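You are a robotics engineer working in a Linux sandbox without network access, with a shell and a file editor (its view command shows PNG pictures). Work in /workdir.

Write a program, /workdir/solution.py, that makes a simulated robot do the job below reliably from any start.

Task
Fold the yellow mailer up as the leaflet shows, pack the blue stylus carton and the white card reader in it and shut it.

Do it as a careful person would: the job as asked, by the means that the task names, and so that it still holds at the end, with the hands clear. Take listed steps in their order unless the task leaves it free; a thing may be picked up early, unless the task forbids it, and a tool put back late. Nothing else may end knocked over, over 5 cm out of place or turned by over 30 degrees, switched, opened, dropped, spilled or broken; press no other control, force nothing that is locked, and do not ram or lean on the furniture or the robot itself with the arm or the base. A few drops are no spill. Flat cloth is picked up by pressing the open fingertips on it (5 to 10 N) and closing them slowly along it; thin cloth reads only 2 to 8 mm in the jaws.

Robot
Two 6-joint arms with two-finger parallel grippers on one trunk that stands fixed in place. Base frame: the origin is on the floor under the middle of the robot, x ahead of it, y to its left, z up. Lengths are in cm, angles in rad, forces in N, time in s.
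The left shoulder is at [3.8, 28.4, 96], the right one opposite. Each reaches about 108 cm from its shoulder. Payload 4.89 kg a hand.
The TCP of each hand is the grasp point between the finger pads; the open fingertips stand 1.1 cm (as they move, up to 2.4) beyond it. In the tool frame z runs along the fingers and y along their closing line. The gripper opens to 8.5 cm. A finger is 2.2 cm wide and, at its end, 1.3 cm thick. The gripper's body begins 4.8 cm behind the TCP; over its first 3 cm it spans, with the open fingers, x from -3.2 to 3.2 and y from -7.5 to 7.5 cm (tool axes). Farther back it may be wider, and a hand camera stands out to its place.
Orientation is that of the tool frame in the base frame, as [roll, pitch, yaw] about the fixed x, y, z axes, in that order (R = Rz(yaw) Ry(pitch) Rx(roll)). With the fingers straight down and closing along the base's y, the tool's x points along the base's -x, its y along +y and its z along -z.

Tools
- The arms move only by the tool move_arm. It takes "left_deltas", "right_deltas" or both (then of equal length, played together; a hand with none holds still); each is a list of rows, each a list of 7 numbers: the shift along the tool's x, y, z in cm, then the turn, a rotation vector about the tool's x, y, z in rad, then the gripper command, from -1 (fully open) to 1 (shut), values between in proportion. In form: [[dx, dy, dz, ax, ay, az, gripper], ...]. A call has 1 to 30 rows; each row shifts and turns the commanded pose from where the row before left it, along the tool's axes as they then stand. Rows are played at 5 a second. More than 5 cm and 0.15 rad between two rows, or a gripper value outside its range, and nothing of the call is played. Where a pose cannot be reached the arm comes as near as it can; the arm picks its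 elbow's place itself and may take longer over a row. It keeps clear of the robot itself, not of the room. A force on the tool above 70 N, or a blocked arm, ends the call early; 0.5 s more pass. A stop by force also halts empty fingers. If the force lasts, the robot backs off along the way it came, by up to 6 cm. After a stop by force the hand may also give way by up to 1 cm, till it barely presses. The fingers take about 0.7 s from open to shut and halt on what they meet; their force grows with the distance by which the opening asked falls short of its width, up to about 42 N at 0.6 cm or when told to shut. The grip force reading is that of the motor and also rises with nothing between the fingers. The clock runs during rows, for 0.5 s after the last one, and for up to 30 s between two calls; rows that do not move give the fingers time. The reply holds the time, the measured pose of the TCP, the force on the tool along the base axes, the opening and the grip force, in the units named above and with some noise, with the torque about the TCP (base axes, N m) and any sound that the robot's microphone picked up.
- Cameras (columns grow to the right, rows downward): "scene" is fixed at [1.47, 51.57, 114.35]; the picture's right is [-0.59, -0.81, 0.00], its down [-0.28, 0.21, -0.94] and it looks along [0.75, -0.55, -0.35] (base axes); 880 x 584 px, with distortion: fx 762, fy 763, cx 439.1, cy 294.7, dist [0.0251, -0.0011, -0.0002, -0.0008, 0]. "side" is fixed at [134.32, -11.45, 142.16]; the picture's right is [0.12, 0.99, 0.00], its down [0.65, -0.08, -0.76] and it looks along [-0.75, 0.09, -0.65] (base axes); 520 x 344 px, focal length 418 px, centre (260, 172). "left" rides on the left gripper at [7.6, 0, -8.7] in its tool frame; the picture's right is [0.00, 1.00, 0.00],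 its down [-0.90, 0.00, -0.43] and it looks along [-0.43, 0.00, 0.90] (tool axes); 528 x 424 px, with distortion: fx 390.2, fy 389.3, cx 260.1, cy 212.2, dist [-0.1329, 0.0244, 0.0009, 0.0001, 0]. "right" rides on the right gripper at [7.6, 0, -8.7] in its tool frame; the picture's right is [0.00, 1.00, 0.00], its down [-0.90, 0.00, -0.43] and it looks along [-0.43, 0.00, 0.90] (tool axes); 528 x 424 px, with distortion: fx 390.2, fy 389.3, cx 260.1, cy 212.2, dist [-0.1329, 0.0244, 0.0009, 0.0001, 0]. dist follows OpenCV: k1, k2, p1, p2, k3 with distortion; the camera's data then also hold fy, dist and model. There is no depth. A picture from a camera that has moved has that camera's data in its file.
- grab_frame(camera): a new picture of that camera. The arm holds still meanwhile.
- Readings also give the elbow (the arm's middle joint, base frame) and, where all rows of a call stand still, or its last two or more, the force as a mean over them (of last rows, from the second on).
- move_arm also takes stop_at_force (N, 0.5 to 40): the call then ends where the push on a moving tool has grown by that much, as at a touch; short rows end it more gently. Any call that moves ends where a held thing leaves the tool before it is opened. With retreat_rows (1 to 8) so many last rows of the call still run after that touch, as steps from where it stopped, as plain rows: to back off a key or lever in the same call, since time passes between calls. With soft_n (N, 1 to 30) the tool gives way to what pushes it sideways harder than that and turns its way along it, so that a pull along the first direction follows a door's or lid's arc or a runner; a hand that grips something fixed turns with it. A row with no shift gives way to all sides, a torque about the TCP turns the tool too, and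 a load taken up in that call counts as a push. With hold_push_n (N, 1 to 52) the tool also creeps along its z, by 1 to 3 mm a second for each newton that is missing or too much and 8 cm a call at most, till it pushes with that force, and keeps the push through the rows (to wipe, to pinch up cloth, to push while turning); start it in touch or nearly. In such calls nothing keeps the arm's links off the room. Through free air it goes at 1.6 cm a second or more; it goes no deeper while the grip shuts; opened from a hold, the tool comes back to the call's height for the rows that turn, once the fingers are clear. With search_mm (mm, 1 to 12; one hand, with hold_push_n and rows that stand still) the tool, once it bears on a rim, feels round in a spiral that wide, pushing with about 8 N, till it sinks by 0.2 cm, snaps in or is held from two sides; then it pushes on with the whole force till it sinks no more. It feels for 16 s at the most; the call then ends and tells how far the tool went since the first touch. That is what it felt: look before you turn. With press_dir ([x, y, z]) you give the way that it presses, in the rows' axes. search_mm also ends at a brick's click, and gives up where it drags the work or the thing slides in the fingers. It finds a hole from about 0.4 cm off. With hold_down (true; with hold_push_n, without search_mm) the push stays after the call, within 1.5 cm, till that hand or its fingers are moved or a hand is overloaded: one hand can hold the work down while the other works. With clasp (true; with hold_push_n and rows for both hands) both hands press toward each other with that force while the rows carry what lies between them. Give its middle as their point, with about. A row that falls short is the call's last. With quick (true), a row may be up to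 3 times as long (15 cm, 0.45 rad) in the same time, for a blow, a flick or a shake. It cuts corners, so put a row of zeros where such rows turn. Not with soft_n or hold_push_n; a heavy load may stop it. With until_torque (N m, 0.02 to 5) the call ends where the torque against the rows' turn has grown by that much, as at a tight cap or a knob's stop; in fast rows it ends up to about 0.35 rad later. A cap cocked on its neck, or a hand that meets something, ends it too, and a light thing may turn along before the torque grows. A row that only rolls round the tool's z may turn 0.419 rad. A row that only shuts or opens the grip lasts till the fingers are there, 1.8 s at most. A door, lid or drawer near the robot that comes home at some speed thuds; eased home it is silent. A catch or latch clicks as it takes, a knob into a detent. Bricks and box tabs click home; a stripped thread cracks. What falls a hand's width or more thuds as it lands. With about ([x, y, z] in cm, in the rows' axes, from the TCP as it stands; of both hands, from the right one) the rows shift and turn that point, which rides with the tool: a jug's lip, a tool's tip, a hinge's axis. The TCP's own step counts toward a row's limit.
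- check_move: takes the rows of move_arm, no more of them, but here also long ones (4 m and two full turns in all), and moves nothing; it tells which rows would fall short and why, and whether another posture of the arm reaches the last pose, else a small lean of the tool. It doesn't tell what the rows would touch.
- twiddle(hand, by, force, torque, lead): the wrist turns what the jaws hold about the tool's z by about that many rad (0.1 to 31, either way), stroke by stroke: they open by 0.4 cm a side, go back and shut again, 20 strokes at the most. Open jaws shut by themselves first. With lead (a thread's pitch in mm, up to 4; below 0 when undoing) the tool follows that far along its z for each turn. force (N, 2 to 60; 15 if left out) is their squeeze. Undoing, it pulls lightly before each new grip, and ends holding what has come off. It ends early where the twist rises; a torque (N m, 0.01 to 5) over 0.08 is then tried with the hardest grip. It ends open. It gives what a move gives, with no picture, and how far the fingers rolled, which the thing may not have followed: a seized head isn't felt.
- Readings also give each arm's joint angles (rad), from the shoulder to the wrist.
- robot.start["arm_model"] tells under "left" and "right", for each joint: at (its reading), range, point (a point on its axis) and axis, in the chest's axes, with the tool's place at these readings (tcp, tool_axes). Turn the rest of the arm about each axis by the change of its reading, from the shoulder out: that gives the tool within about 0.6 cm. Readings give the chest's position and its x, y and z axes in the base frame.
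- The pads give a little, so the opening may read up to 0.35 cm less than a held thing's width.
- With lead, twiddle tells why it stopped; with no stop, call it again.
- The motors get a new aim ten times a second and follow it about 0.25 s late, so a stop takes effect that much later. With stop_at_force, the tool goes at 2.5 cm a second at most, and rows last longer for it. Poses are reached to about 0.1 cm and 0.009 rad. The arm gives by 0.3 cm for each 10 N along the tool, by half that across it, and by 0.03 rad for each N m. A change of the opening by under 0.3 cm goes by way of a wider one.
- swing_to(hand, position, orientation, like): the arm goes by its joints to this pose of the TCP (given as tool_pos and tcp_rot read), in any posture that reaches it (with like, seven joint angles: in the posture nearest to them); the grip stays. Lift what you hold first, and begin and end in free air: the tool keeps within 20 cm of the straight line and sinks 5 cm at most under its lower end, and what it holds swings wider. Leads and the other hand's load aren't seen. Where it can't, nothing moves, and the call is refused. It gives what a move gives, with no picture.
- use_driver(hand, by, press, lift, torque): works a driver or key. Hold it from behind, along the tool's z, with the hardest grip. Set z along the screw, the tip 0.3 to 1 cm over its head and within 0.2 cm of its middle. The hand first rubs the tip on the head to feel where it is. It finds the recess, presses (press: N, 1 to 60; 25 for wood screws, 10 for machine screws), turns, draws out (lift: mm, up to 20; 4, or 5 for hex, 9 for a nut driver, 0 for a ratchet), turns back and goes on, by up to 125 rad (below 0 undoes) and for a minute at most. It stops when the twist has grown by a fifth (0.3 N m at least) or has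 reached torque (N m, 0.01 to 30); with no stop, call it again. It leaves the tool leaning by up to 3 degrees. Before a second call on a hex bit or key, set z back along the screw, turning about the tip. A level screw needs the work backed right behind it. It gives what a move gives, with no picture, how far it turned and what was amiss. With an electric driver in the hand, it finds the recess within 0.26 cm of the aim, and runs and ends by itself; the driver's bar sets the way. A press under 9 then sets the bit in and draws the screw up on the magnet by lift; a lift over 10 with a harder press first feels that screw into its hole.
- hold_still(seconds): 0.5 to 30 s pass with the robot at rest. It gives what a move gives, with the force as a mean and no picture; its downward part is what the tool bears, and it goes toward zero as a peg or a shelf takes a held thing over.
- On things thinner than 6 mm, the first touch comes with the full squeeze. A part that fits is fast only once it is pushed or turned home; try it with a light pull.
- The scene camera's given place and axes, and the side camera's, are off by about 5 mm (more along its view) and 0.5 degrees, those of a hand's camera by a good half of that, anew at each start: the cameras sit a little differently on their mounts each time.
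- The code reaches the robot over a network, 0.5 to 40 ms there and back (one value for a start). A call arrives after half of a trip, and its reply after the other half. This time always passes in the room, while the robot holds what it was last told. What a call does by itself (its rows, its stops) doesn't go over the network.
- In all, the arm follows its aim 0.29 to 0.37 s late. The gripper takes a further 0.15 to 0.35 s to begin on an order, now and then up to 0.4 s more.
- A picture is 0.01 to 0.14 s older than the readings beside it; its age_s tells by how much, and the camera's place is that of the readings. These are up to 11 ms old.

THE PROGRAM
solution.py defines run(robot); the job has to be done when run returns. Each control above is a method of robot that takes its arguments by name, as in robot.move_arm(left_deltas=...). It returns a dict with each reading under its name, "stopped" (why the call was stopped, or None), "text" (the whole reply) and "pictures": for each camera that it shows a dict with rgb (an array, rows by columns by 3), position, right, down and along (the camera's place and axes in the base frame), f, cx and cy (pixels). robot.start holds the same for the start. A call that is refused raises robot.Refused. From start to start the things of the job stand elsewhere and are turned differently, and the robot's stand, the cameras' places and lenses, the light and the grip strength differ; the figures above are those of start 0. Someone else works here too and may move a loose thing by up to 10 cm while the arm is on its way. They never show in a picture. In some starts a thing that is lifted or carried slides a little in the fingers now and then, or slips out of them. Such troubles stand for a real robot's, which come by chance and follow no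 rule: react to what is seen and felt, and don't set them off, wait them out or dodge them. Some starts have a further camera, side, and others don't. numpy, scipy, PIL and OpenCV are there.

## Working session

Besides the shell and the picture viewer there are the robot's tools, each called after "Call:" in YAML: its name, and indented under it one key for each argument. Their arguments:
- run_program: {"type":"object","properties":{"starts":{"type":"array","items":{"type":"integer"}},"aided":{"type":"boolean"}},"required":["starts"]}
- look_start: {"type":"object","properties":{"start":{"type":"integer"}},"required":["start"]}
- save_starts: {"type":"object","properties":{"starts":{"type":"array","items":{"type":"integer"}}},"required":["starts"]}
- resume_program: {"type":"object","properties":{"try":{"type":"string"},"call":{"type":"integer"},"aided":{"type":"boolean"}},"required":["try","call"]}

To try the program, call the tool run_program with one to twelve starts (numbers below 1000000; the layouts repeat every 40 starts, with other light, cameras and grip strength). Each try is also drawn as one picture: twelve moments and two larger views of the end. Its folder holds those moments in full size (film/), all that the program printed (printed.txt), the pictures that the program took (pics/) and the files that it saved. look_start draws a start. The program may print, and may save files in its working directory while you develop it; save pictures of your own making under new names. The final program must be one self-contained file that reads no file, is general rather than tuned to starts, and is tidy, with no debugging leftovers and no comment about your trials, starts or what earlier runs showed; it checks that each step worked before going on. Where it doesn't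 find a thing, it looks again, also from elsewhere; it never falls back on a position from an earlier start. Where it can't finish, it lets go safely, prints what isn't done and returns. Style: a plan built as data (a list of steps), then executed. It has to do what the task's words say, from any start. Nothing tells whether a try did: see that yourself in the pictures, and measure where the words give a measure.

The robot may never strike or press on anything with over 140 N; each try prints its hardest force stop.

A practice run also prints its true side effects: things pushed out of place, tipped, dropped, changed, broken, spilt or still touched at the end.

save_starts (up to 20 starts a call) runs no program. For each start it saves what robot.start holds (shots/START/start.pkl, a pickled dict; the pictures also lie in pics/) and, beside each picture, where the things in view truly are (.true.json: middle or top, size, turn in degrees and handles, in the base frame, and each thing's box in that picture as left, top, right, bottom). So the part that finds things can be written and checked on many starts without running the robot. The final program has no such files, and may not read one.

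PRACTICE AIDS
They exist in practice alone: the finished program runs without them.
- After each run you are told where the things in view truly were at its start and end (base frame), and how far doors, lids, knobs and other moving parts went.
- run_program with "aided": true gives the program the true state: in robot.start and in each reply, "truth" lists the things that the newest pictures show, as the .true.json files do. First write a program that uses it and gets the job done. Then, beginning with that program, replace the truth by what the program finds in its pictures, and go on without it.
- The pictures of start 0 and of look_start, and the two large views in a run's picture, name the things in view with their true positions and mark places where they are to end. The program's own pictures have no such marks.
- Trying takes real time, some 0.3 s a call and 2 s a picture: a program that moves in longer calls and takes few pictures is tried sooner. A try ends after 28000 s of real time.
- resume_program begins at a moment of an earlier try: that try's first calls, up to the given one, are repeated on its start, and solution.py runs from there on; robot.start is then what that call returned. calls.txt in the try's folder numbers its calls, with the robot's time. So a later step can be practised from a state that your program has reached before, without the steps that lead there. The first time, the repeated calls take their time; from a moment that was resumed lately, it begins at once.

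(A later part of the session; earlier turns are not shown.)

```bash
cd /workdir && cat src/c_eyes.py src/dev_truth.py dev/watch.py
```

```text
# ---------------------------------------------------------------- pictures

def sampled(image, pixels, outside=0.0):
    """The image's values at a table of pixel positions."""
    return cv2.remap(image, np.ascontiguousarray(pixels, np.float32), None, cv2.INTER_LINEAR,
                     borderMode=cv2.BORDER_CONSTANT, borderValue=outside)


def hand_balls(pose, whole):
    """Balls, as middle and radius, that enclose a hand's fingers or the whole hand."""
    balls = [((x, sign * (pose.width / 2 + out), tip_reach(pose.width) - back), radius + 0.4 * whole)
             for sign in (-1, 1) for x in (-0.7, 0.1, 0.8)
             for out, back, radius in ((0.45, 0.4, 0.8), (0.7, 1.2, 0.95), (0.7, 2.2, 1.0),
                                       (0.8, 3.2, 1.1), (1.0, 4.4, 1.6))]
    if whole:
        balls += [((0, sign * (pose.width / 4 + 2.8), -5), 2.8) for sign in (-1, 1)]
        balls += [((0, 0, z), 4.8) for z in range(-9, -34, -4)]
        balls += [((8, 0, -10), 3.2), ((-5.5, 0, -11), 3.0)]
    return [(pose.p + pose.R @ middle, radius) for middle, radius in balls]


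class View:
    """A hand camera's picture, with the colour measures that tell the things apart."""

    def __init__(self, picture, side, hands):
        self.side = side
        self.eye = vec(*picture["position"])
        axes = np.column_stack([picture[name] for name in ("right", "down", "along")])
        self.axes = Rotation.from_matrix(axes).as_matrix()
        self.focal = vec(picture["f"], picture.get("fy", picture["f"]))
        self.centre = vec(picture["cx"], picture["cy"])
        self.distortion = vec(*picture.get("dist", np.zeros(5)))
        red, green, blue = cv2.split(cv2.GaussianBlur(np.float32(picture["rgb"]), (0, 0), 0.7))
        self.free = self.clear_of(hands, red.shape)
        self.card = green - 1.3 * blue
        self.yellow = np.clip(((green - blue) / (green + blue + 8) - 0.40) / 0.08, -1, 1)
        self.yellow[self.free == 0] = 0
        self.blue = np.clip((blue - red) / (blue + red + 8), -0.3, 0.3)
        self.white = np.log(blue + 8)

    def clear_of(self, hands, shape):
        """Marks the pixels in which no hand is in the way."""
        pixels = np.float32(np.dstack(np.meshgrid(*(np.arange(1.5, n, 4) for n in shape[::-1]))))
        rays = self.rays(pixels.reshape(-1, 2))
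        free = np.ones(len(rays), bool)
        for side, pose in hands.items():
            for middle, radius in hand_balls(pose, side != self.side):
                way = middle - self.eye
                free &= rays @ way < np.sqrt(max(0, way @ way - radius ** 2))
        return cv2.resize(np.float32(free.reshape(pixels.shape[:2])), shape[::-1])

    def remounted(self, error):
        """The same picture from a camera shifted and turned by error, in its own axes."""
        view = copy.copy(self)
        view.eye = self.eye + self.axes @ error[:3]
        view.axes = self.axes @ Rotation.from_rotvec(error[3:], degrees=True).as_matrix()
        return view

    def rays(self, pixels):
        flat = cv2.undistortPoints(((pixels - self.centre) / self.focal)[:, None], np.eye(3),
                                   self.distortion)[:, 0]
        rays = np.column_stack([flat, np.ones(len(flat))]) @ self.axes.T
        return rays / np.linalg.norm(rays, axis=1, keepdims=True)

    def project(self, points):
        own = (points - self.eye) @ self.axes
        x, y = np.moveaxis(np.clip(own[..., :2] / np.maximum(own[..., 2:], 0.1), -1.2, 1.2), -1, 0)
        k1, k2, p1, p2, k3 = self.distortion
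        r = x * x + y * y
        scale = 1 + r * (k1 + r * (k2 + r * k3))
        return self.centre + self.focal * np.stack([x * scale + 2 * p1 * x * y + p2 * (r + 2 * x * x),
                                                    y * scale + 2 * p2 * x * y + p1 * (r + 2 * y * y)], -1)

    def from_above(self, image, middle, yaw, radius, grain):
        """The level square around middle, drawn with its rows along yaw; NaN where unseen."""
        steps = np.arange(-round(radius / grain), round(radius / grain) + 1) * grain
        along, across, _ = turn(Z, yaw).T
        points = middle + steps[None, :, None] * along + steps[:, None, None] * across
        pixels = self.project(points)
        return points, np.where(sampled(self.free, pixels) > 0.99, sampled(image, pixels), np.nan)


# ---------------------------------------------------------------- matching the mailer

class Outlines:
    """Points along the outlines of all panels, as they lie flat."""
    GRAIN = 0.1

    def __init__(self):
        rows = []
        self.labels = np.full((640, 640), -1, np.int32)
        for index, panel in enumerate(PANELS.values()):
            corners = np.array(panel.outline)
            cv2.fillPoly(self.labels, [np.int32(np.round(corners / self.GRAIN)) + 320], index)
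            for start, end in zip(corners, np.roll(corners, -1, axis=0)):
                count = int(np.ceil(norm(end - start) / 0.8))
                rows += [(index, *(start + (i + 0.5) * (end - start) / count), *(end - start) / count)
                         for i in range(count)]
        rows = np.array(rows)
        self.panel = rows[:, 0].astype(int)
        self.points = np.column_stack([rows[:, 1:3], np.full(len(rows), CARD / 2)])
        self.steps = np.column_stack([rows[:, 3:5], np.zeros(len(rows))])
        self.outward = np.cross(self.steps, Z) / np.linalg.norm(self.steps, axis=1, keepdims=True)
        neighbour = self.label_at(self.points + 0.12 * self.outward)
        self.crease = np.where(neighbour < 0, -1, np.maximum(neighbour, self.panel) - 1)
        self.splits = np.flatnonzero(np.diff(self.panel)) + 1

    def label_at(self, points):
        cells = np.clip(np.round(points[..., :2] / self.GRAIN) + 320, 0, 639).astype(int)
        return self.labels[cells[..., 1], cells[..., 0]]


OUTLINES = Outlines()


class Shape:
    """The outline points of a mailer in the base frame."""

    def __init__(self, mailer):
        turns, shifts = (np.array(part) for part in zip(*map(mailer.placing, PANELS)))
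        self.turns, self.shifts = mailer.R @ turns, mailer.origin + shifts @ mailer.R.T
        self.normals = self.turns[OUTLINES.panel, :, 2]
        self.bends = np.array([mailer.folds[name] for name in CREASES])[OUTLINES.crease]
        self.points = self.turned(OUTLINES.points) + self.shifts[OUTLINES.panel]

    def turned(self, vectors):
        return np.einsum("nij,nj->ni", self.turns[OUTLINES.panel], vectors)

    def on_faces(self, faces):
        return self.points + faces[:, None] * CARD / 2 * self.normals

    def cover(self, view):
        """The pixels that the mailer covers in a view."""
        corners = np.int32(view.project(self.points - self.turned(OUTLINES.steps) / 2) * 8)
        mask = np.zeros(view.yellow.shape, np.uint8)
        for polygon in np.split(corners, OUTLINES.splits):
            cv2.fillPoly(mask, [polygon], 1, shift=3)
        return mask

    def card_along(self, eye, points):
        """For the sight line to each point, how far along it other card comes first."""
        eyes = np.einsum("pji,pj->pi", self.turns, eye - self.shifts)[:, None]
        ways = (points - eye) @ self.turns
        share = (CARD / 2 - eyes[..., 2]) / (ways[..., 2] + 1e-9)
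        panels = np.arange(len(PANELS))[:, None]
        hits = (OUTLINES.label_at(eyes + share[..., None] * ways) == panels) & (panels != OUTLINES.panel)
        return np.where(hits, share, np.inf).min(axis=0)


class Edges:
    """The edges of a mailer that should show in a view, and what the picture has there."""

    def __init__(self, shape, view):
        sight = view.eye - shape.points
        self.view, self.faces = view, np.sign(np.sum(sight * shape.normals, axis=1))
        outward = shape.turned(OUTLINES.outward)
        hidden = shape.card_along(view.eye, shape.points - 0.15 * outward) < 0.998
        backed = shape.card_along(view.eye, shape.points + 0.3 * outward) < np.inf
        points = shape.on_faces(self.faces)
        pixels = view.project(points)
        free = sampled(view.free, pixels[:, None])[:, 0] > 0.99
        sharp = (OUTLINES.crease < 0) | ((self.faces < 0) & (shape.bends > 40))
        self.shown = shown = np.flatnonzero(free & ~hidden & (sharp | ~backed))
        self.pixels = pixels[shown]
        along = view.project((points + shape.turned(OUTLINES.steps))[shown]) - self.pixels
        self.lengths = np.linalg.norm(along, axis=1) + 1e-6
        self.across = along[:, ::-1] * (-1, 1) * (self.faces[shown] / self.lengths)[:, None]
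        self.backed = backed[shown]
        rims = view.project(shape.on_faces(-self.faces)[shown]) - self.pixels
        self.rims = np.maximum(0, np.sum(rims * self.across, axis=1))

    def weights(self):
        """The length that each point stands for; edges that fall together count once."""
        pairs = cKDTree(self.pixels).query_pairs(8, output_type="ndarray").T
        gaps, across = self.pixels[pairs[0]] - self.pixels[pairs[1]], self.across[pairs]
        beside = np.sum(gaps * across[0], axis=1)
        along = np.linalg.norm(gaps - beside[:, None] * across[0], axis=1)
        shared = (np.maximum(0, 1 - along / 7) * (np.abs(beside) < 3.5)
                  * (np.abs(np.sum(across[0] * across[1], axis=1)) > 0.9))
        crowd = self.lengths + np.bincount(pairs.ravel(), (shared * self.lengths[pairs[::-1]]).ravel(),
                                           len(self.lengths))
        return self.lengths * np.minimum(1, np.maximum(7, self.lengths) / crowd)

    def falls(self, offsets):
        """How steeply the card's colour falls off at these offsets beside each edge."""
        pixels = self.pixels[:, None] + offsets[..., None] * self.across[:, None]
        profiles = sampled(self.view.card, pixels, np.nan)
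        level = np.maximum(profiles.max(axis=1, keepdims=True), 0) + 15
        return np.nan_to_num((profiles[:, :-2] - profiles[:, 2:]) / (2 * level))

    def strengths(self, reach):
        """How clear an edge there is, up to reach pixels aside; 1 is a good one.

        Before other card an edge is fainter, and the colour may rise again beyond its dark rim.
        """
        if not len(self.shown):
            return np.zeros((0, 2 * reach + 1))
        offsets = np.arange(-reach - 1, reach + 2)[None]
        fall, rise = self.falls(offsets), -self.falls(offsets + self.rims[:, None])
        return np.where(self.backed[:, None], np.maximum(fall, rise) / 0.085, fall / 0.15)

    def support(self, slack=1):
        return np.clip(self.strengths(slack).max(axis=1), 0, 1)

    def misses(self, reach):
        """How far beside each edge the picture has one, and how sure that is."""
        strengths = self.strengths(reach + 1)
        nearness = 1 - 0.5 * np.linspace(-1, 1, 2 * reach + 1) ** 2
        best = 1 + np.argmax(strengths[:, 1:-1] * nearness, axis=1)
        before, peak, after = (strengths[np.arange(len(best)), best + k] for k in (-1, 0, 1))
        fine = np.clip(0.5 * (after - before) / np.maximum(2 * peak - before - after, 1e-6), -1, 1)
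        return best - reach - 1 + fine, np.clip(peak - 0.35, 0, 1) * self.weights() / np.where(self.backed, 10, 6)


def overlap(views, shape):
    """Yellow pixels that the mailer covers, less the others that it covers."""
    return sum(float(np.vdot(view.yellow, np.float32(shape.cover(view)))) for view in views)


def likeness(views, mailer):
    shape = Shape(mailer)
    edges = [Edges(shape, view) for view in views]
    return overlap(views, shape) / 4 + sum(e.weights() @ (e.support() - 0.45) for e in edges)


def agreement(views, mailer, slack=1):
    """The share of the mailer's edges that the pictures bear out."""
    edges = [Edges(Shape(mailer), view) for view in views]
    return sum(e.lengths @ e.support(slack) for e in edges) / max(300, sum(e.lengths.sum() for e in edges))


def adjust(scene, spreads, reaches):
    """Least squares on the edges, for values near zero that scene turns into mailer and views."""
    values = np.zeros(len(spreads))
    for reach in reaches:
        mailer, views = scene(values)
        edges = [Edges(Shape(mailer), view) for view in views]
        misses, weights = (np.concatenate(part) for part in zip(*(e.misses(reach) for e in edges)))
        slopes = []
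        for nudge in np.diag(0.01 * spreads):
            mailer, views = scene(values + nudge)
            shape = Shape(mailer)
            slopes.append(np.concatenate([
                100 * np.sum((view.project(shape.on_faces(e.faces)[e.shown]) - e.pixels) * e.across, axis=1)
                for e, view in zip(edges, views)]))
        slopes, step = np.array(slopes), np.zeros(len(spreads))
        for _ in range(5):
            weighted = slopes * weights / (1 + ((misses - step @ slopes) / (0.3 * reach)) ** 2)
            step = np.linalg.solve(weighted @ slopes.T + np.eye(len(spreads)),
                                   weighted @ misses - values / spreads)
        values = values + step * spreads
    return values


def polished(views, mailer, loose):
    """Fine fit of the mailer's place and creases; those not named as loose hardly give."""
    names = [name for name in CREASES if name in loose or abs(mailer.folds[name]) > 5]

    def scene(values):
        folds = {name: mailer.folds[name] + value for name, value in zip(names, values[3:])}
        return mailer.moved(*values[:3]).refolded(folds), views

    spreads = vec(1, 1, 3, *(6 if name in loose else 0.5 * len(views) for name in names))
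    return scene(adjust(scene, spreads, (6, 4, 3, 2)))[0]


def rescanned(views, mailer, before, expected):
    """Finds the angles of the creases that were worked on: all together, then one by one."""
    def merit(option):
        surprise = sum(min(25, abs(option.folds[name] - before[name]), abs(option.folds[name] - angle))
                       for name, angle in expected.items())
        return likeness(views, option) - 0.4 * len(views) * surprise

    def best(*choices):
        return max([mailer] + [mailer.refolded(folds) for folds in choices], key=merit)

    mailer = best(*({name: before[name] + share * (angle - before[name]) for name, angle in expected.items()}
                    for share in np.linspace(0.2, 1, 5)))
    for name in (name for name in CREASES if name in expected):
        low, high = sorted((before[name], expected[name]))
        mailer = best(*({name: angle} for angle in span(low - 20, high + 20, 4)))
        mailer = best(*({name: mailer.folds[name] + by} for by in (-2, -1, 1, 2)))
    return mailer


def located(views, mailer):
    """Searches the views for a mailer that is folded like this one."""
    def climb(guess, stride):
        score = overlap(views, Shape(guess))
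        for move in itertools.islice(itertools.cycle(np.diag(stride * vec(1, 1, 4))), 12):
            for option in (guess.moved(*move), guess.moved(*-move)):
                if (gain := overlap(views, Shape(option)) - score) > 0:
                    guess, score = option, score + gain
                    break
        return score, guess

    spots = []
    for view in views:
        _, _, stats, middles = cv2.connectedComponentsWithStats(np.uint8(view.yellow > 0.1))
        if len(stats) > 1:
            largest = 1 + np.argmax(stats[1:, cv2.CC_STAT_AREA])
            ray = view.rays(middles[[largest]])[0]
            height = Shape(mailer).points[:, 2].mean()
            spots.append((stats[largest, cv2.CC_STAT_AREA], view.eye + ray * (height - view.eye[2]) / ray[2]))
    guesses = [mailer]
    for yaw in range(0, 360, 30) if spots else ():
        turned = mailer.moved(0, 0, yaw)
        shift = max(spots, key=lambda spot: spot[0])[1] - Shape(turned).points.mean(axis=0)
        guesses.append(turned.moved(*shift[:2], 0))
    for stride, keep in ((2.5, 4), (1, 2), (0.35, 1)):
        ranked = sorted((climb(guess, stride) for guess in guesses), key=lambda pair: -pair[0])
        guesses = [guess for _, guess in ranked[:keep]]
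    return guesses[0]


# ---------------------------------------------------------------- the table and the things

def table_corner(views, inside):
    """The table's corner that points to the robot: where two edges to the darker floor meet."""
    grain, run, total = 0.5, 50, 0
    for view in views:
        points, light = view.from_above(view.white, inside, -45, 50, grain)
        for axis in (0, 1):
            rise = np.nan_to_num(np.clip(np.roll(light, -2, axis) - np.roll(light, 2, axis), -0.5, 0.5))
            total = total + np.roll(cv2.blur(rise, (run, 1) if axis == 0 else (1, run)), -run // 2, 1 - axis)
    near = total[:len(total) // 2 - 6, :len(total) // 2 - 6]
    return points[np.unravel_index(np.argmax(near), near.shape)][:2] if near.max() > 0.4 else None


def best_rectangle(view, item, around, radius, yaws, grain):
    """The place where a rectangle of the thing's size stands out most on all four sides."""
    image, depth = (view.blue, item.size[2]) if item == CARTON else (view.white, 0.2)
    strip, found = round(0.6 / grain) | 1, []
    for yaw in yaws:
        points, picture = view.from_above(image, around - depth / 2 * Z, yaw, radius + 8, grain)
        unseen, picture = np.float32(np.isnan(picture)), np.nan_to_num(picture)
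        sight = np.abs((around - view.eye) @ turn(Z, yaw))
        sizes = (item.size[:2] + depth * sight[:2] / sight[2]) / grain
        sides = []
        for axis, (size, other) in enumerate((sizes[::-1], sizes)):
            window = (int(0.9 * other) | 1, strip)[::1 - 2 * axis]
            mean = np.where(cv2.blur(unseen, window) > 1e-3, np.nan, cv2.blur(picture, window))
            inner, outer = round((size - strip) / 2), round((size + strip) / 2)
            sides += [np.roll(mean, sign * inner, axis) - np.roll(mean, sign * outer, axis) for sign in (-1, 1)]
        sides = np.clip(np.nan_to_num(sides), 0, 1)
        score = np.sqrt(np.sqrt(sides.prod(axis=0)))
        score[np.linalg.norm(points[..., :2] - around[:2], axis=2) > radius] = 0
        at = np.unravel_index(np.argmax(score), score.shape)
        found.append((score[at], Place(points[at] + depth / 2 * Z, yaw)))
    return max(found, key=lambda pair: pair[0])


def spotted(views, item, around, radius):
    """Where a thing lies within radius of around, or None."""
    found = []
    for view in views:
        _, rough = best_rectangle(view, item, around, radius, range(0, 180, 6), 0.2 + radius / 400)
        found.append(best_rectangle(view, item, rough.middle, 0.8, rough.yaw + np.arange(-5, 6), 0.06))
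    score, place = max(found, key=lambda pair: pair[0])
    return place if score > 0.22 else None


def carton_offset(view, hand, depth):
    """How far toward the camera the held carton's middle is; its bottom is depth beyond the TCP."""
    xs, ys = np.meshgrid(span(2.5, 11, 0.05), span(-1.2, 1.2, 0.2))
    points = hand.p + np.dstack([xs, ys, np.full_like(xs, depth)]) @ hand.R.T
    blue = sampled(view.blue, view.project(points)).mean(axis=0)
    fall = blue[:-6] - blue[6:]
    return xs[0, np.argmax(fall) + 3] - CARTON.size[0] / 2 if fall.max() > 0.2 else None


class Eyes:
    """Takes pictures with the hand cameras and keeps track of how these sit on their mounts."""

    def __init__(self, rig):
        self.rig = rig
        self.errors = {side: np.zeros(6) for side in NAME}
        self.calibrated = False

    def view(self, side):
        picture = self.rig.picture(side)
        return View(picture, side, {hand: self.rig.pose(hand) for hand in NAME}).remounted(self.errors[side])

    def find_blank(self, views, guess):
        """The flat blank, with the height at which it lies, or None."""
        mailer = located(views, guess)

        def scene(values):
            return Mailer(mailer.origin + values[:3], mailer.yaw + values[3]), views

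        mailer = scene(adjust(scene, vec(2, 2, 3, 4), (12, 8, 6, 4, 3)))[0]
        return mailer if agreement(views, mailer, 4) > 0.65 else None

    def calibrate(self, views, mailer):
        """Fits the errors of both mounts, and the blank's place, to views from all round."""
        def scene(values):
            errors = dict(zip(NAME, values[3:].reshape(2, 6)))
            return mailer.moved(*values[:3]), [view.remounted(errors[view.side]) for view in views]

        values = adjust(scene, vec(1, 1, 2, *[0.15] * 12), (12, 8, 5, 3, 2))
        mailer, views = scene(values)
        if agreement(views, mailer) < 0.75:
            raise Failed("the views of the blank do not agree")
        for side, error in zip(NAME, values[3:].reshape(2, 6)):
            self.errors[side] = self.errors[side] + error
        self.calibrated = True
        return mailer

    def refit(self, views, mailer, expected):
        """The mailer as the views show it; expected holds the angles that were worked toward."""
        def settled(guess):
            for _ in range(2 * bool(expected)):
                guess = polished(views, rescanned(views, guess, mailer.folds, expected), expected)
            return polished(views, guess, expected)

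        fit, slack = settled(mailer), 1 if self.calibrated else 4
        if agreement(views, fit, slack) < 0.74:
            guesses = [mailer] + [mailer.refolded(expected)] * bool(expected)
            fit = max([fit] + [settled(located(views, guess)) for guess in guesses],
                      key=lambda option: likeness(views, option))
        return fit if agreement(views, fit, slack) > 0.55 else None


import pickle
np.set_printoptions(precision=2,suppress=True,linewidth=170)
TN={'front wall':'front','back wall':'back','lid':'lid','tuck flap':'tuck'}
for _s in NAME:
    for _a,_b in(('front ear',)*2,('back ear',)*2,('outer wall','outer'),('wall top','top'),('inner wall','inner'),('lid wing','wing')): TN[NAME[_s]+' '+_a]=(_b,_s)
def nm(n): return n if isinstance(n,str) else ''.join(w[0] if ' ' in n[0] else w for w in n[0].split())+'LR'[n[1]>0]
def true_mailer(T,old=None):
    t=T['yellow mailer']
    m=Mailer([*t['centre'][:2],74.0],t['yaw'],(old.folds if old else {})|{v:T[k]['now'] for k,v in TN.items() if k in T})
    return m
class Spy:
    def __init__(s,robot):
        s.r=robot; s.start=robot.start; s.Refused=robot.Refused; s.T={}; s.fresh=set(); s.n=0; s.last={}; s.at=(0,)*5; s.L=[]; s.t=0; s.said=''; s.take(robot.start)
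    def take(s,rep):
        if rep.get('truth'):
            s.fresh=set()
            for t in rep['truth']:
                if not t['name'].startswith(('yellow mailer','blue stylus','white card','leaflet')): continue
                k=t['name'].replace('yellow mailer ',''); s.T[k]=t; s.fresh.add(k)
        s.t=rep.get('t',s.t)
        for l in rep.get('text','').split('\n'):
            if l and not l.startswith(('left_','right_','t:','chest','truth','taken')) and 'joints allow' not in l and 'as much as was asked' not in l and 'left the tool' not in l and l!=s.said: s.said=l if 'so far' in l else s.said; print('   !',s.n,l.replace('out of reach, approached as far as the arm can','OOR')[:170])
        return rep
    def __getattr__(s,k):
        f=getattr(s.r,k)
        def g(**kw):
            s.n+=1; return s.take(f(**kw))
        return g
    def again(s,job): s.r.start=job.rig.reading; return s.r
    def mailer(s,old=None): return true_mailer(s.T,old)
    def log(s,kind,views,mailer=None,working=(),item=None,**kw):
        s.L.append(dict(kind=kind,views=views,before=mailer and (list(mailer.origin),mailer.yaw,dict(mailer.folds)),working=tuple(working),item=item and item.name,T=dict(s.T),fresh=set(s.fresh),n=s.n,t=s.t,**kw))
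        pickle.dump(s.L,open('log.pkl','wb'))
    def show(s,tag=''):
        t=s.T['yellow mailer']; here=(*t['centre'],t['yaw'],t['tilt']); moved=max(np.abs(np.subtract(here,s.at))/(.25,.25,.15,1.5,1.5))>1
        if moved: s.at=here
        txt=' '.join(f"{nm(v)}={s.T[k]['now']:.0f}" for k,v in TN.items() if k in s.T and abs(s.T[k]['now']-s.last.get(k,0))>1.5 and not s.last.update({k:s.T[k]['now']}))
        if txt or moved or tag: print(f'#{s.n} t{s.t:.0f}',tag,txt,*(('@',*here) if moved else ()))
_run=run
def run(robot): _run(Spy(robot))


# ---- DEV: compare the eyes with the truth
def _watch():
    import time
    S={}
    v0,r0,c0,f0,sp0,co0,off0=Eyes.view,Eyes.refit,Eyes.calibrate,Eyes.find_blank,spotted,carry_out,carton_offset
    KEY={CARTON:'blue stylus carton',READER:'white card reader'}
    def view(s,side):
        v=v0(s,side); spy=S['spy']=s.rig.robot
        v.rec=dict(n=spy.n,side=side,hands=[[*s.rig.pose(k).p,*s.rig.pose(k).R.ravel(),s.rig.pose(k).width] for k in NAME]); spy.log('view',[v.rec]); return v
    def cmp(s,views,m,tag,force=False):
        spy=s.rig.robot
        if 'yellow mailer' not in spy.T: return
        if m is None: print('   LOST',tag,spy.n); return
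        t=spy.mailer(); d=t.R.T@(m.origin-t.origin); a=agreement(views,m,1 if s.calibrated else 4)
        bad=[f"{nm(n)}{m.folds[n]:.0f}/{t.folds[n]:.0f}" for n in CREASES if abs(m.folds[n]-t.folds[n])>(25 if n[0] in('top','inner') and t.folds[n]>60 else 5) and abs(m.folds[n]-t.folds[n]-S.get(n,0))>3 and not S.update({n:m.folds[n]-t.folds[n]})]
        lim=.22 if s.calibrated else 1.0
        if force or bad or a<.8 or abs(d[:2]).max()>lim or abs(wrap(m.yaw-t.yaw))>1.3: print(f"   eye#{spy.n} {tag} a{a:.2f} d({d[0]:.2f},{d[1]:.2f},{d[2]:.2f},{wrap(m.yaw-t.yaw):.1f})",*bad)
    def refit(s,views,mailer,expected):
        m=r0(s,views,mailer,expected); spy=s.rig.robot
        spy.log('refit',[v.rec for v in views],mailer,expected,expected=dict(expected),errors=dict(s.errors))
        if 'yellow mailer' in spy.T: spy.show('')
        cmp(s,views,m,str(len(views))); return m
    def calibrate(s,views,mailer):
        s.rig.robot.log('calibrate',[v.rec for v in views],mailer); m=c0(s,views,mailer); cmp(s,[v.remounted(s.errors[v.side]) for v in views],m,'cal'); return m
    def find_blank(s,views,guess):
        m=f0(s,views,guess); s.rig.robot.log('survey',[v.rec for v in views]); cmp(s,views,m,'survey'); return m
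    def spotted_(views,item,around,radius):
        p=sp0(views,item,around,radius); spy=S['spy']; spy.log('find',[v.rec for v in views],None,(),item,around=around,radius=radius); t=spy.T.get(KEY[item])
        if t:
            c=vec(*t['centre'][:2],t['foot_top_z'][1]); was=S.get(item)
            if was is None or norm(c-was)>.5: S[item]=c; print('   ',item.name[:6],c,t['yaw'],*(('tilt',t['tilt']) if t['tilt'] else ()),*(('own',spy.mailer().R.T@(c-spy.mailer().origin)) if radius==6 else ()))
            if p is None:
                if len(views)==1: print('   not seen',item.name,spy.n,radius)
            elif norm(p.middle-c)>(1.5 if radius>6 else .35): print('   item err',item.name,spy.n,p.middle-c)
        return p
    def off(view,hand,depth):
        o=off0(view,hand,depth); t=S['spy'].T.get(KEY[CARTON])
        if t: print('    offset',o and round(o,2),'true',hand.R.T@(vec(*t['centre'])-hand.p),t['tilt'])
        return o
    def carry(job,step):
        co0(job,step)
        if step is PLAN[0]: print('corner',job.corner)
    Eyes.view,Eyes.refit,Eyes.calibrate,Eyes.find_blank=view,refit,calibrate,find_blank
    globals().update(spotted=spotted_,carry_out=carry,carton_offset=off)
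_watch()
```

```bash
cd /workdir && ls runs | tail -12 && for s in 41 42 43; do echo == $s; tail -22 runs/038_start$s/printed.txt; done; ls runs/038_start43; tail -22 runs/038_start43/calls.txt | cut -c1-250
```

```text
033_start5
034_start5
035_start3
035_start34
035_start38
035_start7
036_start7
037_start7
038_start41
038_start42
038_start43
039_start43
== 41
#198 t496  feL=89 beL=89 outerL=90 topL=85 innerL=94
#203 t512  innerL=96
#209 t528  innerR=26 @ 59.8 16.9 74.1 -86.0 0
   ! 219 heard: click
#233 t589  topL=83 feR=89 beR=89 outerR=90 topR=92 innerR=87
   eye#233 2 a0.92 d(0.04,0.05,-0.02,-0.5) beR106/89
    stylus [ 90.  -18.6  75.7] -175.0
    offset 0.3 true [0.44 0.03 2.04] 0
    stylus [59.3 16.4 76. ] -86.0 own [ 0.24 -0.72  2.  ]
    stylus [58.1 16.4 76. ] -89.0 own [ 0.14 -1.82  2.  ]
    card r [ 81.2 -11.   75.6] 65.0
    card r [62.4 16.8 75.9] 95.0 own [0.12 2.5  1.9 ]
#307 t747  tuck=69 wingL=46 wingR=7 @ 59.6 16.7 74.1 -83.0 0
   eye#307 2 a0.90 d(-0.09,0.04,-0.02,-0.0) feR84/89 wingR0/7
#311 t757  wingR=2
#324 t786  wingL=89 wingR=6 @ 59.3 16.6 74.1 -82.0 0
   eye#324 2 a0.92 d(-0.08,0.09,-0.02,-0.5) lid-7/-1
#343 t827  back=87 topR=91 innerR=89 wingR=86
#348 t837   @ 59.6 16.6 74.2 -83.0 0
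#362 t864  back=89 wingR=90
#380 t904  front=84 back=91 lid=91 tuck=88
The mailer is folded, packed and shut.
== 42
   ! 196 heard: click
#204 t500  front=85 back=82 feL=89 beL=89 outerL=90 topL=80 innerL=99
#215 t531  innerR=27
   ! 224 heard: click
#239 t593  back=84 feR=89 beR=89 outerR=90 topR=91 innerR=88 @ 56.4 11.4 74.1 -86.0 0
    offset 0.05 true [ 0.32 -0.    2.23] 0
    stylus [55.6 11.2 76. ] -86.0 own [ 0.14 -0.81  2.  ]
    stylus [54.8 11.2 76. ] -86.0 own [ 0.09 -1.61  2.  ]
    card r [ 87.2 -12.3  75.6] 172.0
    card r [58.9 11.6 75.9] 94.0 own [-0.03  2.51  1.9 ]
#307 t739  tuck=70 wingL=86 wingR=3
#311 t750  wingR=0 @ 56.1 11.3 74.2 -85.0 0
#324 t780  wingL=90 wingR=3
#343 t821  topR=90 innerR=90 wingR=85
   eye#343 2 a0.92 d(-0.14,0.10,-0.01,0.7) lid-5/0
#362 t859  back=88 wingR=90
   eye#367 1 a0.92 d(-0.26,0.14,-0.01,0.3)
shut the lid: a wing has caught on a side wall
#375 t890  back=91 lid=16 @ 55.0 11.4 74.1 -85.0 0
#393 t930  lid=91 tuck=88
   eye#393 2 a0.97 d(-0.23,0.14,-0.01,-0.1) tuck109/88
The mailer is folded, packed and shut.
== 43
#183 t462  innerL=30
   ! 191 heard: click
#199 t508  front=83 back=83 feL=89 beL=89 outerL=90 topL=81 innerL=98
   eye#199 2 a0.92 d(0.04,0.13,-0.01,-0.2) beL82/89
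#204 t522   @ 59.3 16.3 74.2 -90.0 0
#210 t538  innerR=29
   ! 219 heard: click
#236 t604  feR=89 beR=89 outerR=89 topR=90 innerR=90
   eye#236 2 a0.91 d(-0.08,0.13,-0.01,0.3) beR107/89
    stylus [ 88.8 -16.5  75.7] -12.0
    offset 0.45 true [0.56 0.02 2.28] 0
    stylus [59.  16.4 76. ] 90.0 own [-0.  -0.4  2. ]
    stylus [57.8 16.3 76. ] 92.0 own [ 0.1 -1.6  2. ]
    card r [85.7 -8.6 75.6] 111.0
    card r [62.  16.4 75.9] 89.0 own [0.  2.6 1.9]
#312 t771  tuck=72 wingL=85
#316 t781   @ 59.6 16.4 74.2 -90.0 0
#329 t811  wingL=91
#348 t852  back=87 topR=87 innerR=92 wingR=89 @ 59.9 16.5 74.1 -90.0 0
#366 t893  back=91 lid=81 tuck=95
   eye#366 2 a0.96 d(-0.05,0.16,-0.01,0.0) lid90/81
The mailer is folded, packed and shut.
calls.txt
film
film.png
log.pkl
pics
printed.txt
solution.py
345 849.5 s move_arm
346 851.8 s move_arm
347 851.8 s grab_frame
348 851.8 s grab_frame
349 857.4 s move_arm
350 858.8 s move_arm
351 860.0 s move_arm
352 861.5 s move_arm
353 861.6 s grab_frame
354 864.9 s move_arm
355 870.2 s move_arm
356 877.8 s move_arm
357 879.3 s move_arm
358 882.4 s move_arm
359 884.5 s move_arm
360 887.0 s move_arm
361 888.1 s move_arm
362 889.6 s move_arm
363 891.1 s move_arm
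364 893.4 s move_arm
365 893.4 s grab_frame
366 893.5 s grab_frame
```

```bash
cd /workdir && cat dev/res.py dev/r.py dev/mkres.py dev/ed.py; cat dev/fake.py | head -80
```

```text
def resumed(robot,trace=0):
    spy=robot; job=Job(spy); spy.grab_frame(camera='scene'); job.eyes.errors={k:np.array(v) for k,v in RES['errors'].items()}
    for k in NAME: job.rig.picture(k)
    job.mailer=Mailer(*RES['mailer']); job.bench=Mailer((*RES['bench'],job.mailer.origin[2]),-90); job.corner=vec(*RES['corner']); job.eyes.calibrated=any(job.eyes.errors[1])
    job.places={i:Place(vec(*RES['T'][n]['centre'][:2],RES['T'][n]['foot_top_z'][1]),RES['T'][n]['yaw']) for i,n in((CARTON,'blue stylus carton'),(READER,'white card reader'))}
    spy.T=RES['T']|spy.T
    for i,p in job.places.items():
        if norm(p.middle-job.mailer.origin)<6: job.stowed[i]=Place(job.mailer.R.T@(p.middle-job.mailer.origin),wrap(p.yaw-job.mailer.yaw,180))
    spy.show('resumed')
    def note(tag):
        spy.grab_frame(camera='scene'); spy.show(f' {tag} F'+' '.join(str(np.round(job.mailer.R.T@job.rig.force(k))) for k in NAME)+f' w{job.rig.pose(RIGHT).width:.1f}')
    job.note=note
    if trace:
        plain=Rig.play
        def play(s,paths,speed,**o):
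            n=len(next(iter(paths.values())))
            if n<=max(trace,4) or 'hold_push_n' in o or speed>2: return plain(s,paths,speed,**o)
            for i in range(0,n,trace):
                r=plain(s,{k:p[i:i+trace] for k,p in paths.items()},speed,**o); note(f's{i}')
                if r: return r
        Rig.play=play
    return job,spy
def _run(robot):
    job,spy=resumed(robot,3)
    job.look({})
    job.shut(RIGHT); job.note('done')
    spy.hold_still(seconds=20); job.note('20s')
"""mkres.py RUN N: state at spy call N -> dev/res_data.py; prints the try's call number"""
from data import *
import re
run,N=sys.argv[1],int(sys.argv[2]); L=pickle.load(open(f'/workdir/runs/{run}/log.pkl','rb'))
es=[e for e in L if e['kind']=='refit']; e=[e for e in es if e['n']<=N][-1]; nx=[x for x in es if x['n']>N]
m=true_mailer(e['T']); mm=(list(map(float,m.origin)),m.yaw,m.folds)
c=[float(x) for x in re.search(r'corner \[(.*)\]',open(f'/workdir/runs/{run}/printed.txt').read())[1].split()]
T={k:v for k,v in e['T'].items()}
open('/workdir/dev/res_data.py','w').write('\nRES='+repr(dict(errors={k:list(map(float,v)) for k,v in e['errors'].items()},mailer=mm,corner=c,bench=[min(62,c[0]+19.5),c[1]+.5],T=T))+'\n')
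print('state from',e['n'],e['t'])
def rep(s,a,b):
    assert s.count(a)>=1,a
    return s.replace(a,b)
def cut(s,a,b,new):
    i=s.index(a); j=s.index(b,i); return s[:i]+new+s[j:]
def rd(n): return open(f'/workdir/src/{n}.py').read()
def wr(n,s): open(f'/workdir/src/{n}.py','w').write(s)
"""offline smoke test: kinematic robot, scripted folds; reports reach and clearance of free moves"""
import sys,inspect,pickle; sys.path[:0]=['/workdir/src','/workdir/dev']
import clear as C
from lay import truth
for f in('a_geom.py','b_rig.py','d_job.py'): exec(compile(open('/workdir/src/'+f).read(),f,'exec'))
S=int(sys.argv[1]); CORNER=vec(*map(float,sys.argv[2:4])); VERB=len(sys.argv)>4
T=truth(S); t=T['yellow mailer']
class W:
    m=Mailer([*t['centre'][:2],74],t['yaw']); places={i:Place(vec(*T[n]['centre'][:2],74+i.size[2]),T[n]['yaw']) for i,n in((CARTON,'blue stylus carton'),(READER,'white card reader'))}
def stack(): return {f.function:f.frame.f_locals for f in inspect.stack(0)}
GAPS={}
class Fake:
    Refused=KeyError
    def __init__(s):
        s.start=pickle.load(open(f'/workdir/shots/{S}/start.pkl','rb')); s.P={k:Pose(vec(*s.start[NAME[k]+'_tool_pos']),Rotation.from_euler('xyz',s.start[NAME[k]+'_tcp_rot']).as_matrix(),8.5) for k in NAME}
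        s.K={k:C.Kin(s.start['arm_model'][NAME[k]]) for k in NAME}; s.q={k:s.K[k].at.copy() for k in NAME}; s.t=0; s.calls=0; s.said=set()
    def say(s,key,*a):
        if key not in s.said: s.said.add(key); print('     ',*key,*a)
    def move_arm(s,**kw):
        st=stack(); fn=[f for f in st if hasattr(Job,f) and f not in('travel','stroke','ease','look','rest')][:1]+[f for f in('rest','ease','stroke') if f in st][:1]; fn='/'.join(fn); s.calls+=1; stopped=None
        ln=[f.lineno for f in inspect.stack(0) if f.function==fn.split('/')[0]][:1]
        rows={k:kw[NAME[k]+'_deltas'] for k in NAME if NAME[k]+'_deltas' in kw}; n=len(next(iter(rows.values()))); assert 1<=n<=30
        cl=C.cloud(W.m) if VERB else None
        for i in range(n):
            d=0
            for k in rows:
                r=np.array(rows[k][i]); assert norm(r[:3])<=5 and norm(r[3:6])<=.15,(fn,r); p=s.P[k]; d=max(d,norm(r[:3]))
                s.P[k]=p=Pose(p.p+p.R@r[:3],p.R@Rotation.from_rotvec(r[3:6]).as_matrix(),(1-r[6])*4.25)
                q,ok=s.K[k].ik(p.p,p.R,s.q[k]); s.q[k]=q if ok and q[2]>.05 else s.q[k]
                if not ok or np.any(q<s.K[k].rng[:,0]) or np.any(q>s.K[k].rng[:,1]): s.say((fn,k,'REACH'),ok,q,p.p)
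                for what,g in (C.room_gaps(C.arm_points(s.K[k],q),CORNER)|{'stretch':81.7-norm(np.subtract(*s.K[k].fk(q)[2][[3,1]])-unit(s.K[k].fk(q)[3][1])*(np.subtract(*s.K[k].fk(q)[2][[3,1]])@s.K[k].fk(q)[3][1]))}).items():
                    key=(fn.split('/')[0],*ln,NAME[k],what)
                    if g<4: GAPS[key]=min(g,GAPS.get(key,9))
                if VERB and 'travel' in st and i%2 and d>1e-3:
                    v=C.vs_mailer(W.m.to_own(p),W.m,cl)[0]
                    if v[0]<-.05: s.say((fn,*ln,k,'hits',C.nm(v[2])),v[1],round(v[0],1))
            if VERB and i%2 and norm(s.P[1].p-s.P[-1].p)<30:
                v=C.vs_hand(s.P[1],s.P[-1])
                if v[0]<1.5: s.say((fn,*ln,'hands'),v)
            s.t+=max(.2,d/2.5 if 'stop_at_force' in kw else 0)
            if 'stop_at_force' in kw and any(f in st for f in('slide','calibrate','drag')) and 'ease' not in st:
                top=75.95 if 'centre_carton' in st else 75.65 if 'drag' in st else 74.28
                if min(s.P[k].p[2]-2.41 for k in rows)<top: stopped='force'; break
        s.t+=.5
        rep={'stopped':stopped,'text':'heard: click' if 'lock' in st else ''}
        for k in NAME:
            w=s.P[k].width
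            if k==RIGHT and ('grasp' in st or 'pick_up' in st or 'bring_over' in st): w=max(w,3.1 if 'pack_carton' in st else 6.5)
            rep|={NAME[k]+'_tool_pos':s.P[k].p,NAME[k]+'_tcp_rot':Rotation.from_matrix(s.P[k].R).as_euler('xyz'),NAME[k]+'_width':w,NAME[k]+'_ft_force':[0,0,0]}
        return rep
def after(name,effect):
    f=getattr(Job,name)
    def g(s,*a): r=f(s,*a); effect(s,*a); return r
    setattr(Job,name,g)
def F(d): W.m=W.m.refolded(d)
def slid(s,poses): W.m=poses[9]; print('   slid',W.m.origin,W.m.yaw)
after('slide',slid)
after('overfold',lambda s,side,*a:F({'front':86,('front ear',1):-30,('front ear',-1):-30} if side==RIGHT else {'back':84,('back ear',1):-10,('back ear',-1):-10}))
after('set_upright',lambda s,n:F({'front':87,'back':85})); after('turn_ear',lambda s,n:F({n:82,n[0].split()[0]:73})); after('roll',lambda s,side:F(dict(zip(side_wall(side),(90,88,92)))))
after('fold_tuck',lambda s,side:F({'tuck':70})); after('fold_wing',lambda s,side:F({('wing',side):87})); after('shut',lambda s,side:F({'lid':90,'back':90,'tuck':90}))
class Eyes:
    def __init__(s,rig): s.calibrated=False; s.n=0; s.rig=rig
    def view(s,side): s.n+=1
    def find_blank(s,v,g): return W.m
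    def calibrate(s,v,m): s.calibrated=True; return W.m
    def refit(s,v,m,expected):
        st=stack(); F(expected)
        if 'carry_out' in st and len([f for f in st if hasattr(Job,f)])==1: print(st['carry_out']['step'].title,f't={s.rig.robot.t:.0f} calls={s.rig.robot.calls} pics={s.n}')
        return W.m
def table_corner(*a): return CORNER
def carton_offset(*a): return 0.2
def spotted(v,item,around,radius):
    st=stack()
    if 'inspect' in st: W.places[item]=Place(W.m.origin+W.m.R@vec(0 if 'nudged' in W.__dict__ or 'centred' in W.__dict__ else .8,2.5 if item==READER else -2 if 'nudged' in W.__dict__ else -.8,2),W.m.yaw)
    elif 'draw_aside' in st: W.places[item]=st['draw_aside']['self'].places[item]; print('   ',item.name,W.places[item].middle)
    return W.places[item]
after('nudge_carton',lambda s:setattr(W,'nudged',1)); after('centre_carton',lambda s:setattr(W,'centred',1))
after('draw_aside',lambda s,item,*a:W.places.update({item:s.places[item]}))
run(Fake())
```

```bash
cd /workdir && ls runs/038_start43/pics | tail -6; ls runs/038_start43/film; python3 - <<'E'
from PIL import Image
import glob
def two(run):
    fs=sorted(glob.glob(f'/workdir/runs/{run}/pics/*.png'))
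    l=[f for f in fs if 'left' in f][-1]; r=[f for f in fs if 'right' in f][-1]
    return [Image.open(l),Image.open(r)]
ims=two('038_start43')+two('038_start41')
W,H=ims[0].size
out=Image.new('RGB',(2*W,2*H))
for i,im in enumerate(ims): out.paste(im,((i%2)*W,(i//2)*H))
out.save('/tmp/end43.png')
E
```

```text
405_right.json
405_right.png
417_left.json
417_left.png
418_right.json
418_right.png
00_0s.png
01_44s.png
02_69s.png
03_109s.png
04_160s.png
05_203s.png
06_283s.png
07_362s.png
08_503s.png
09_693s.png
10_771s.png
11_893s.png
```

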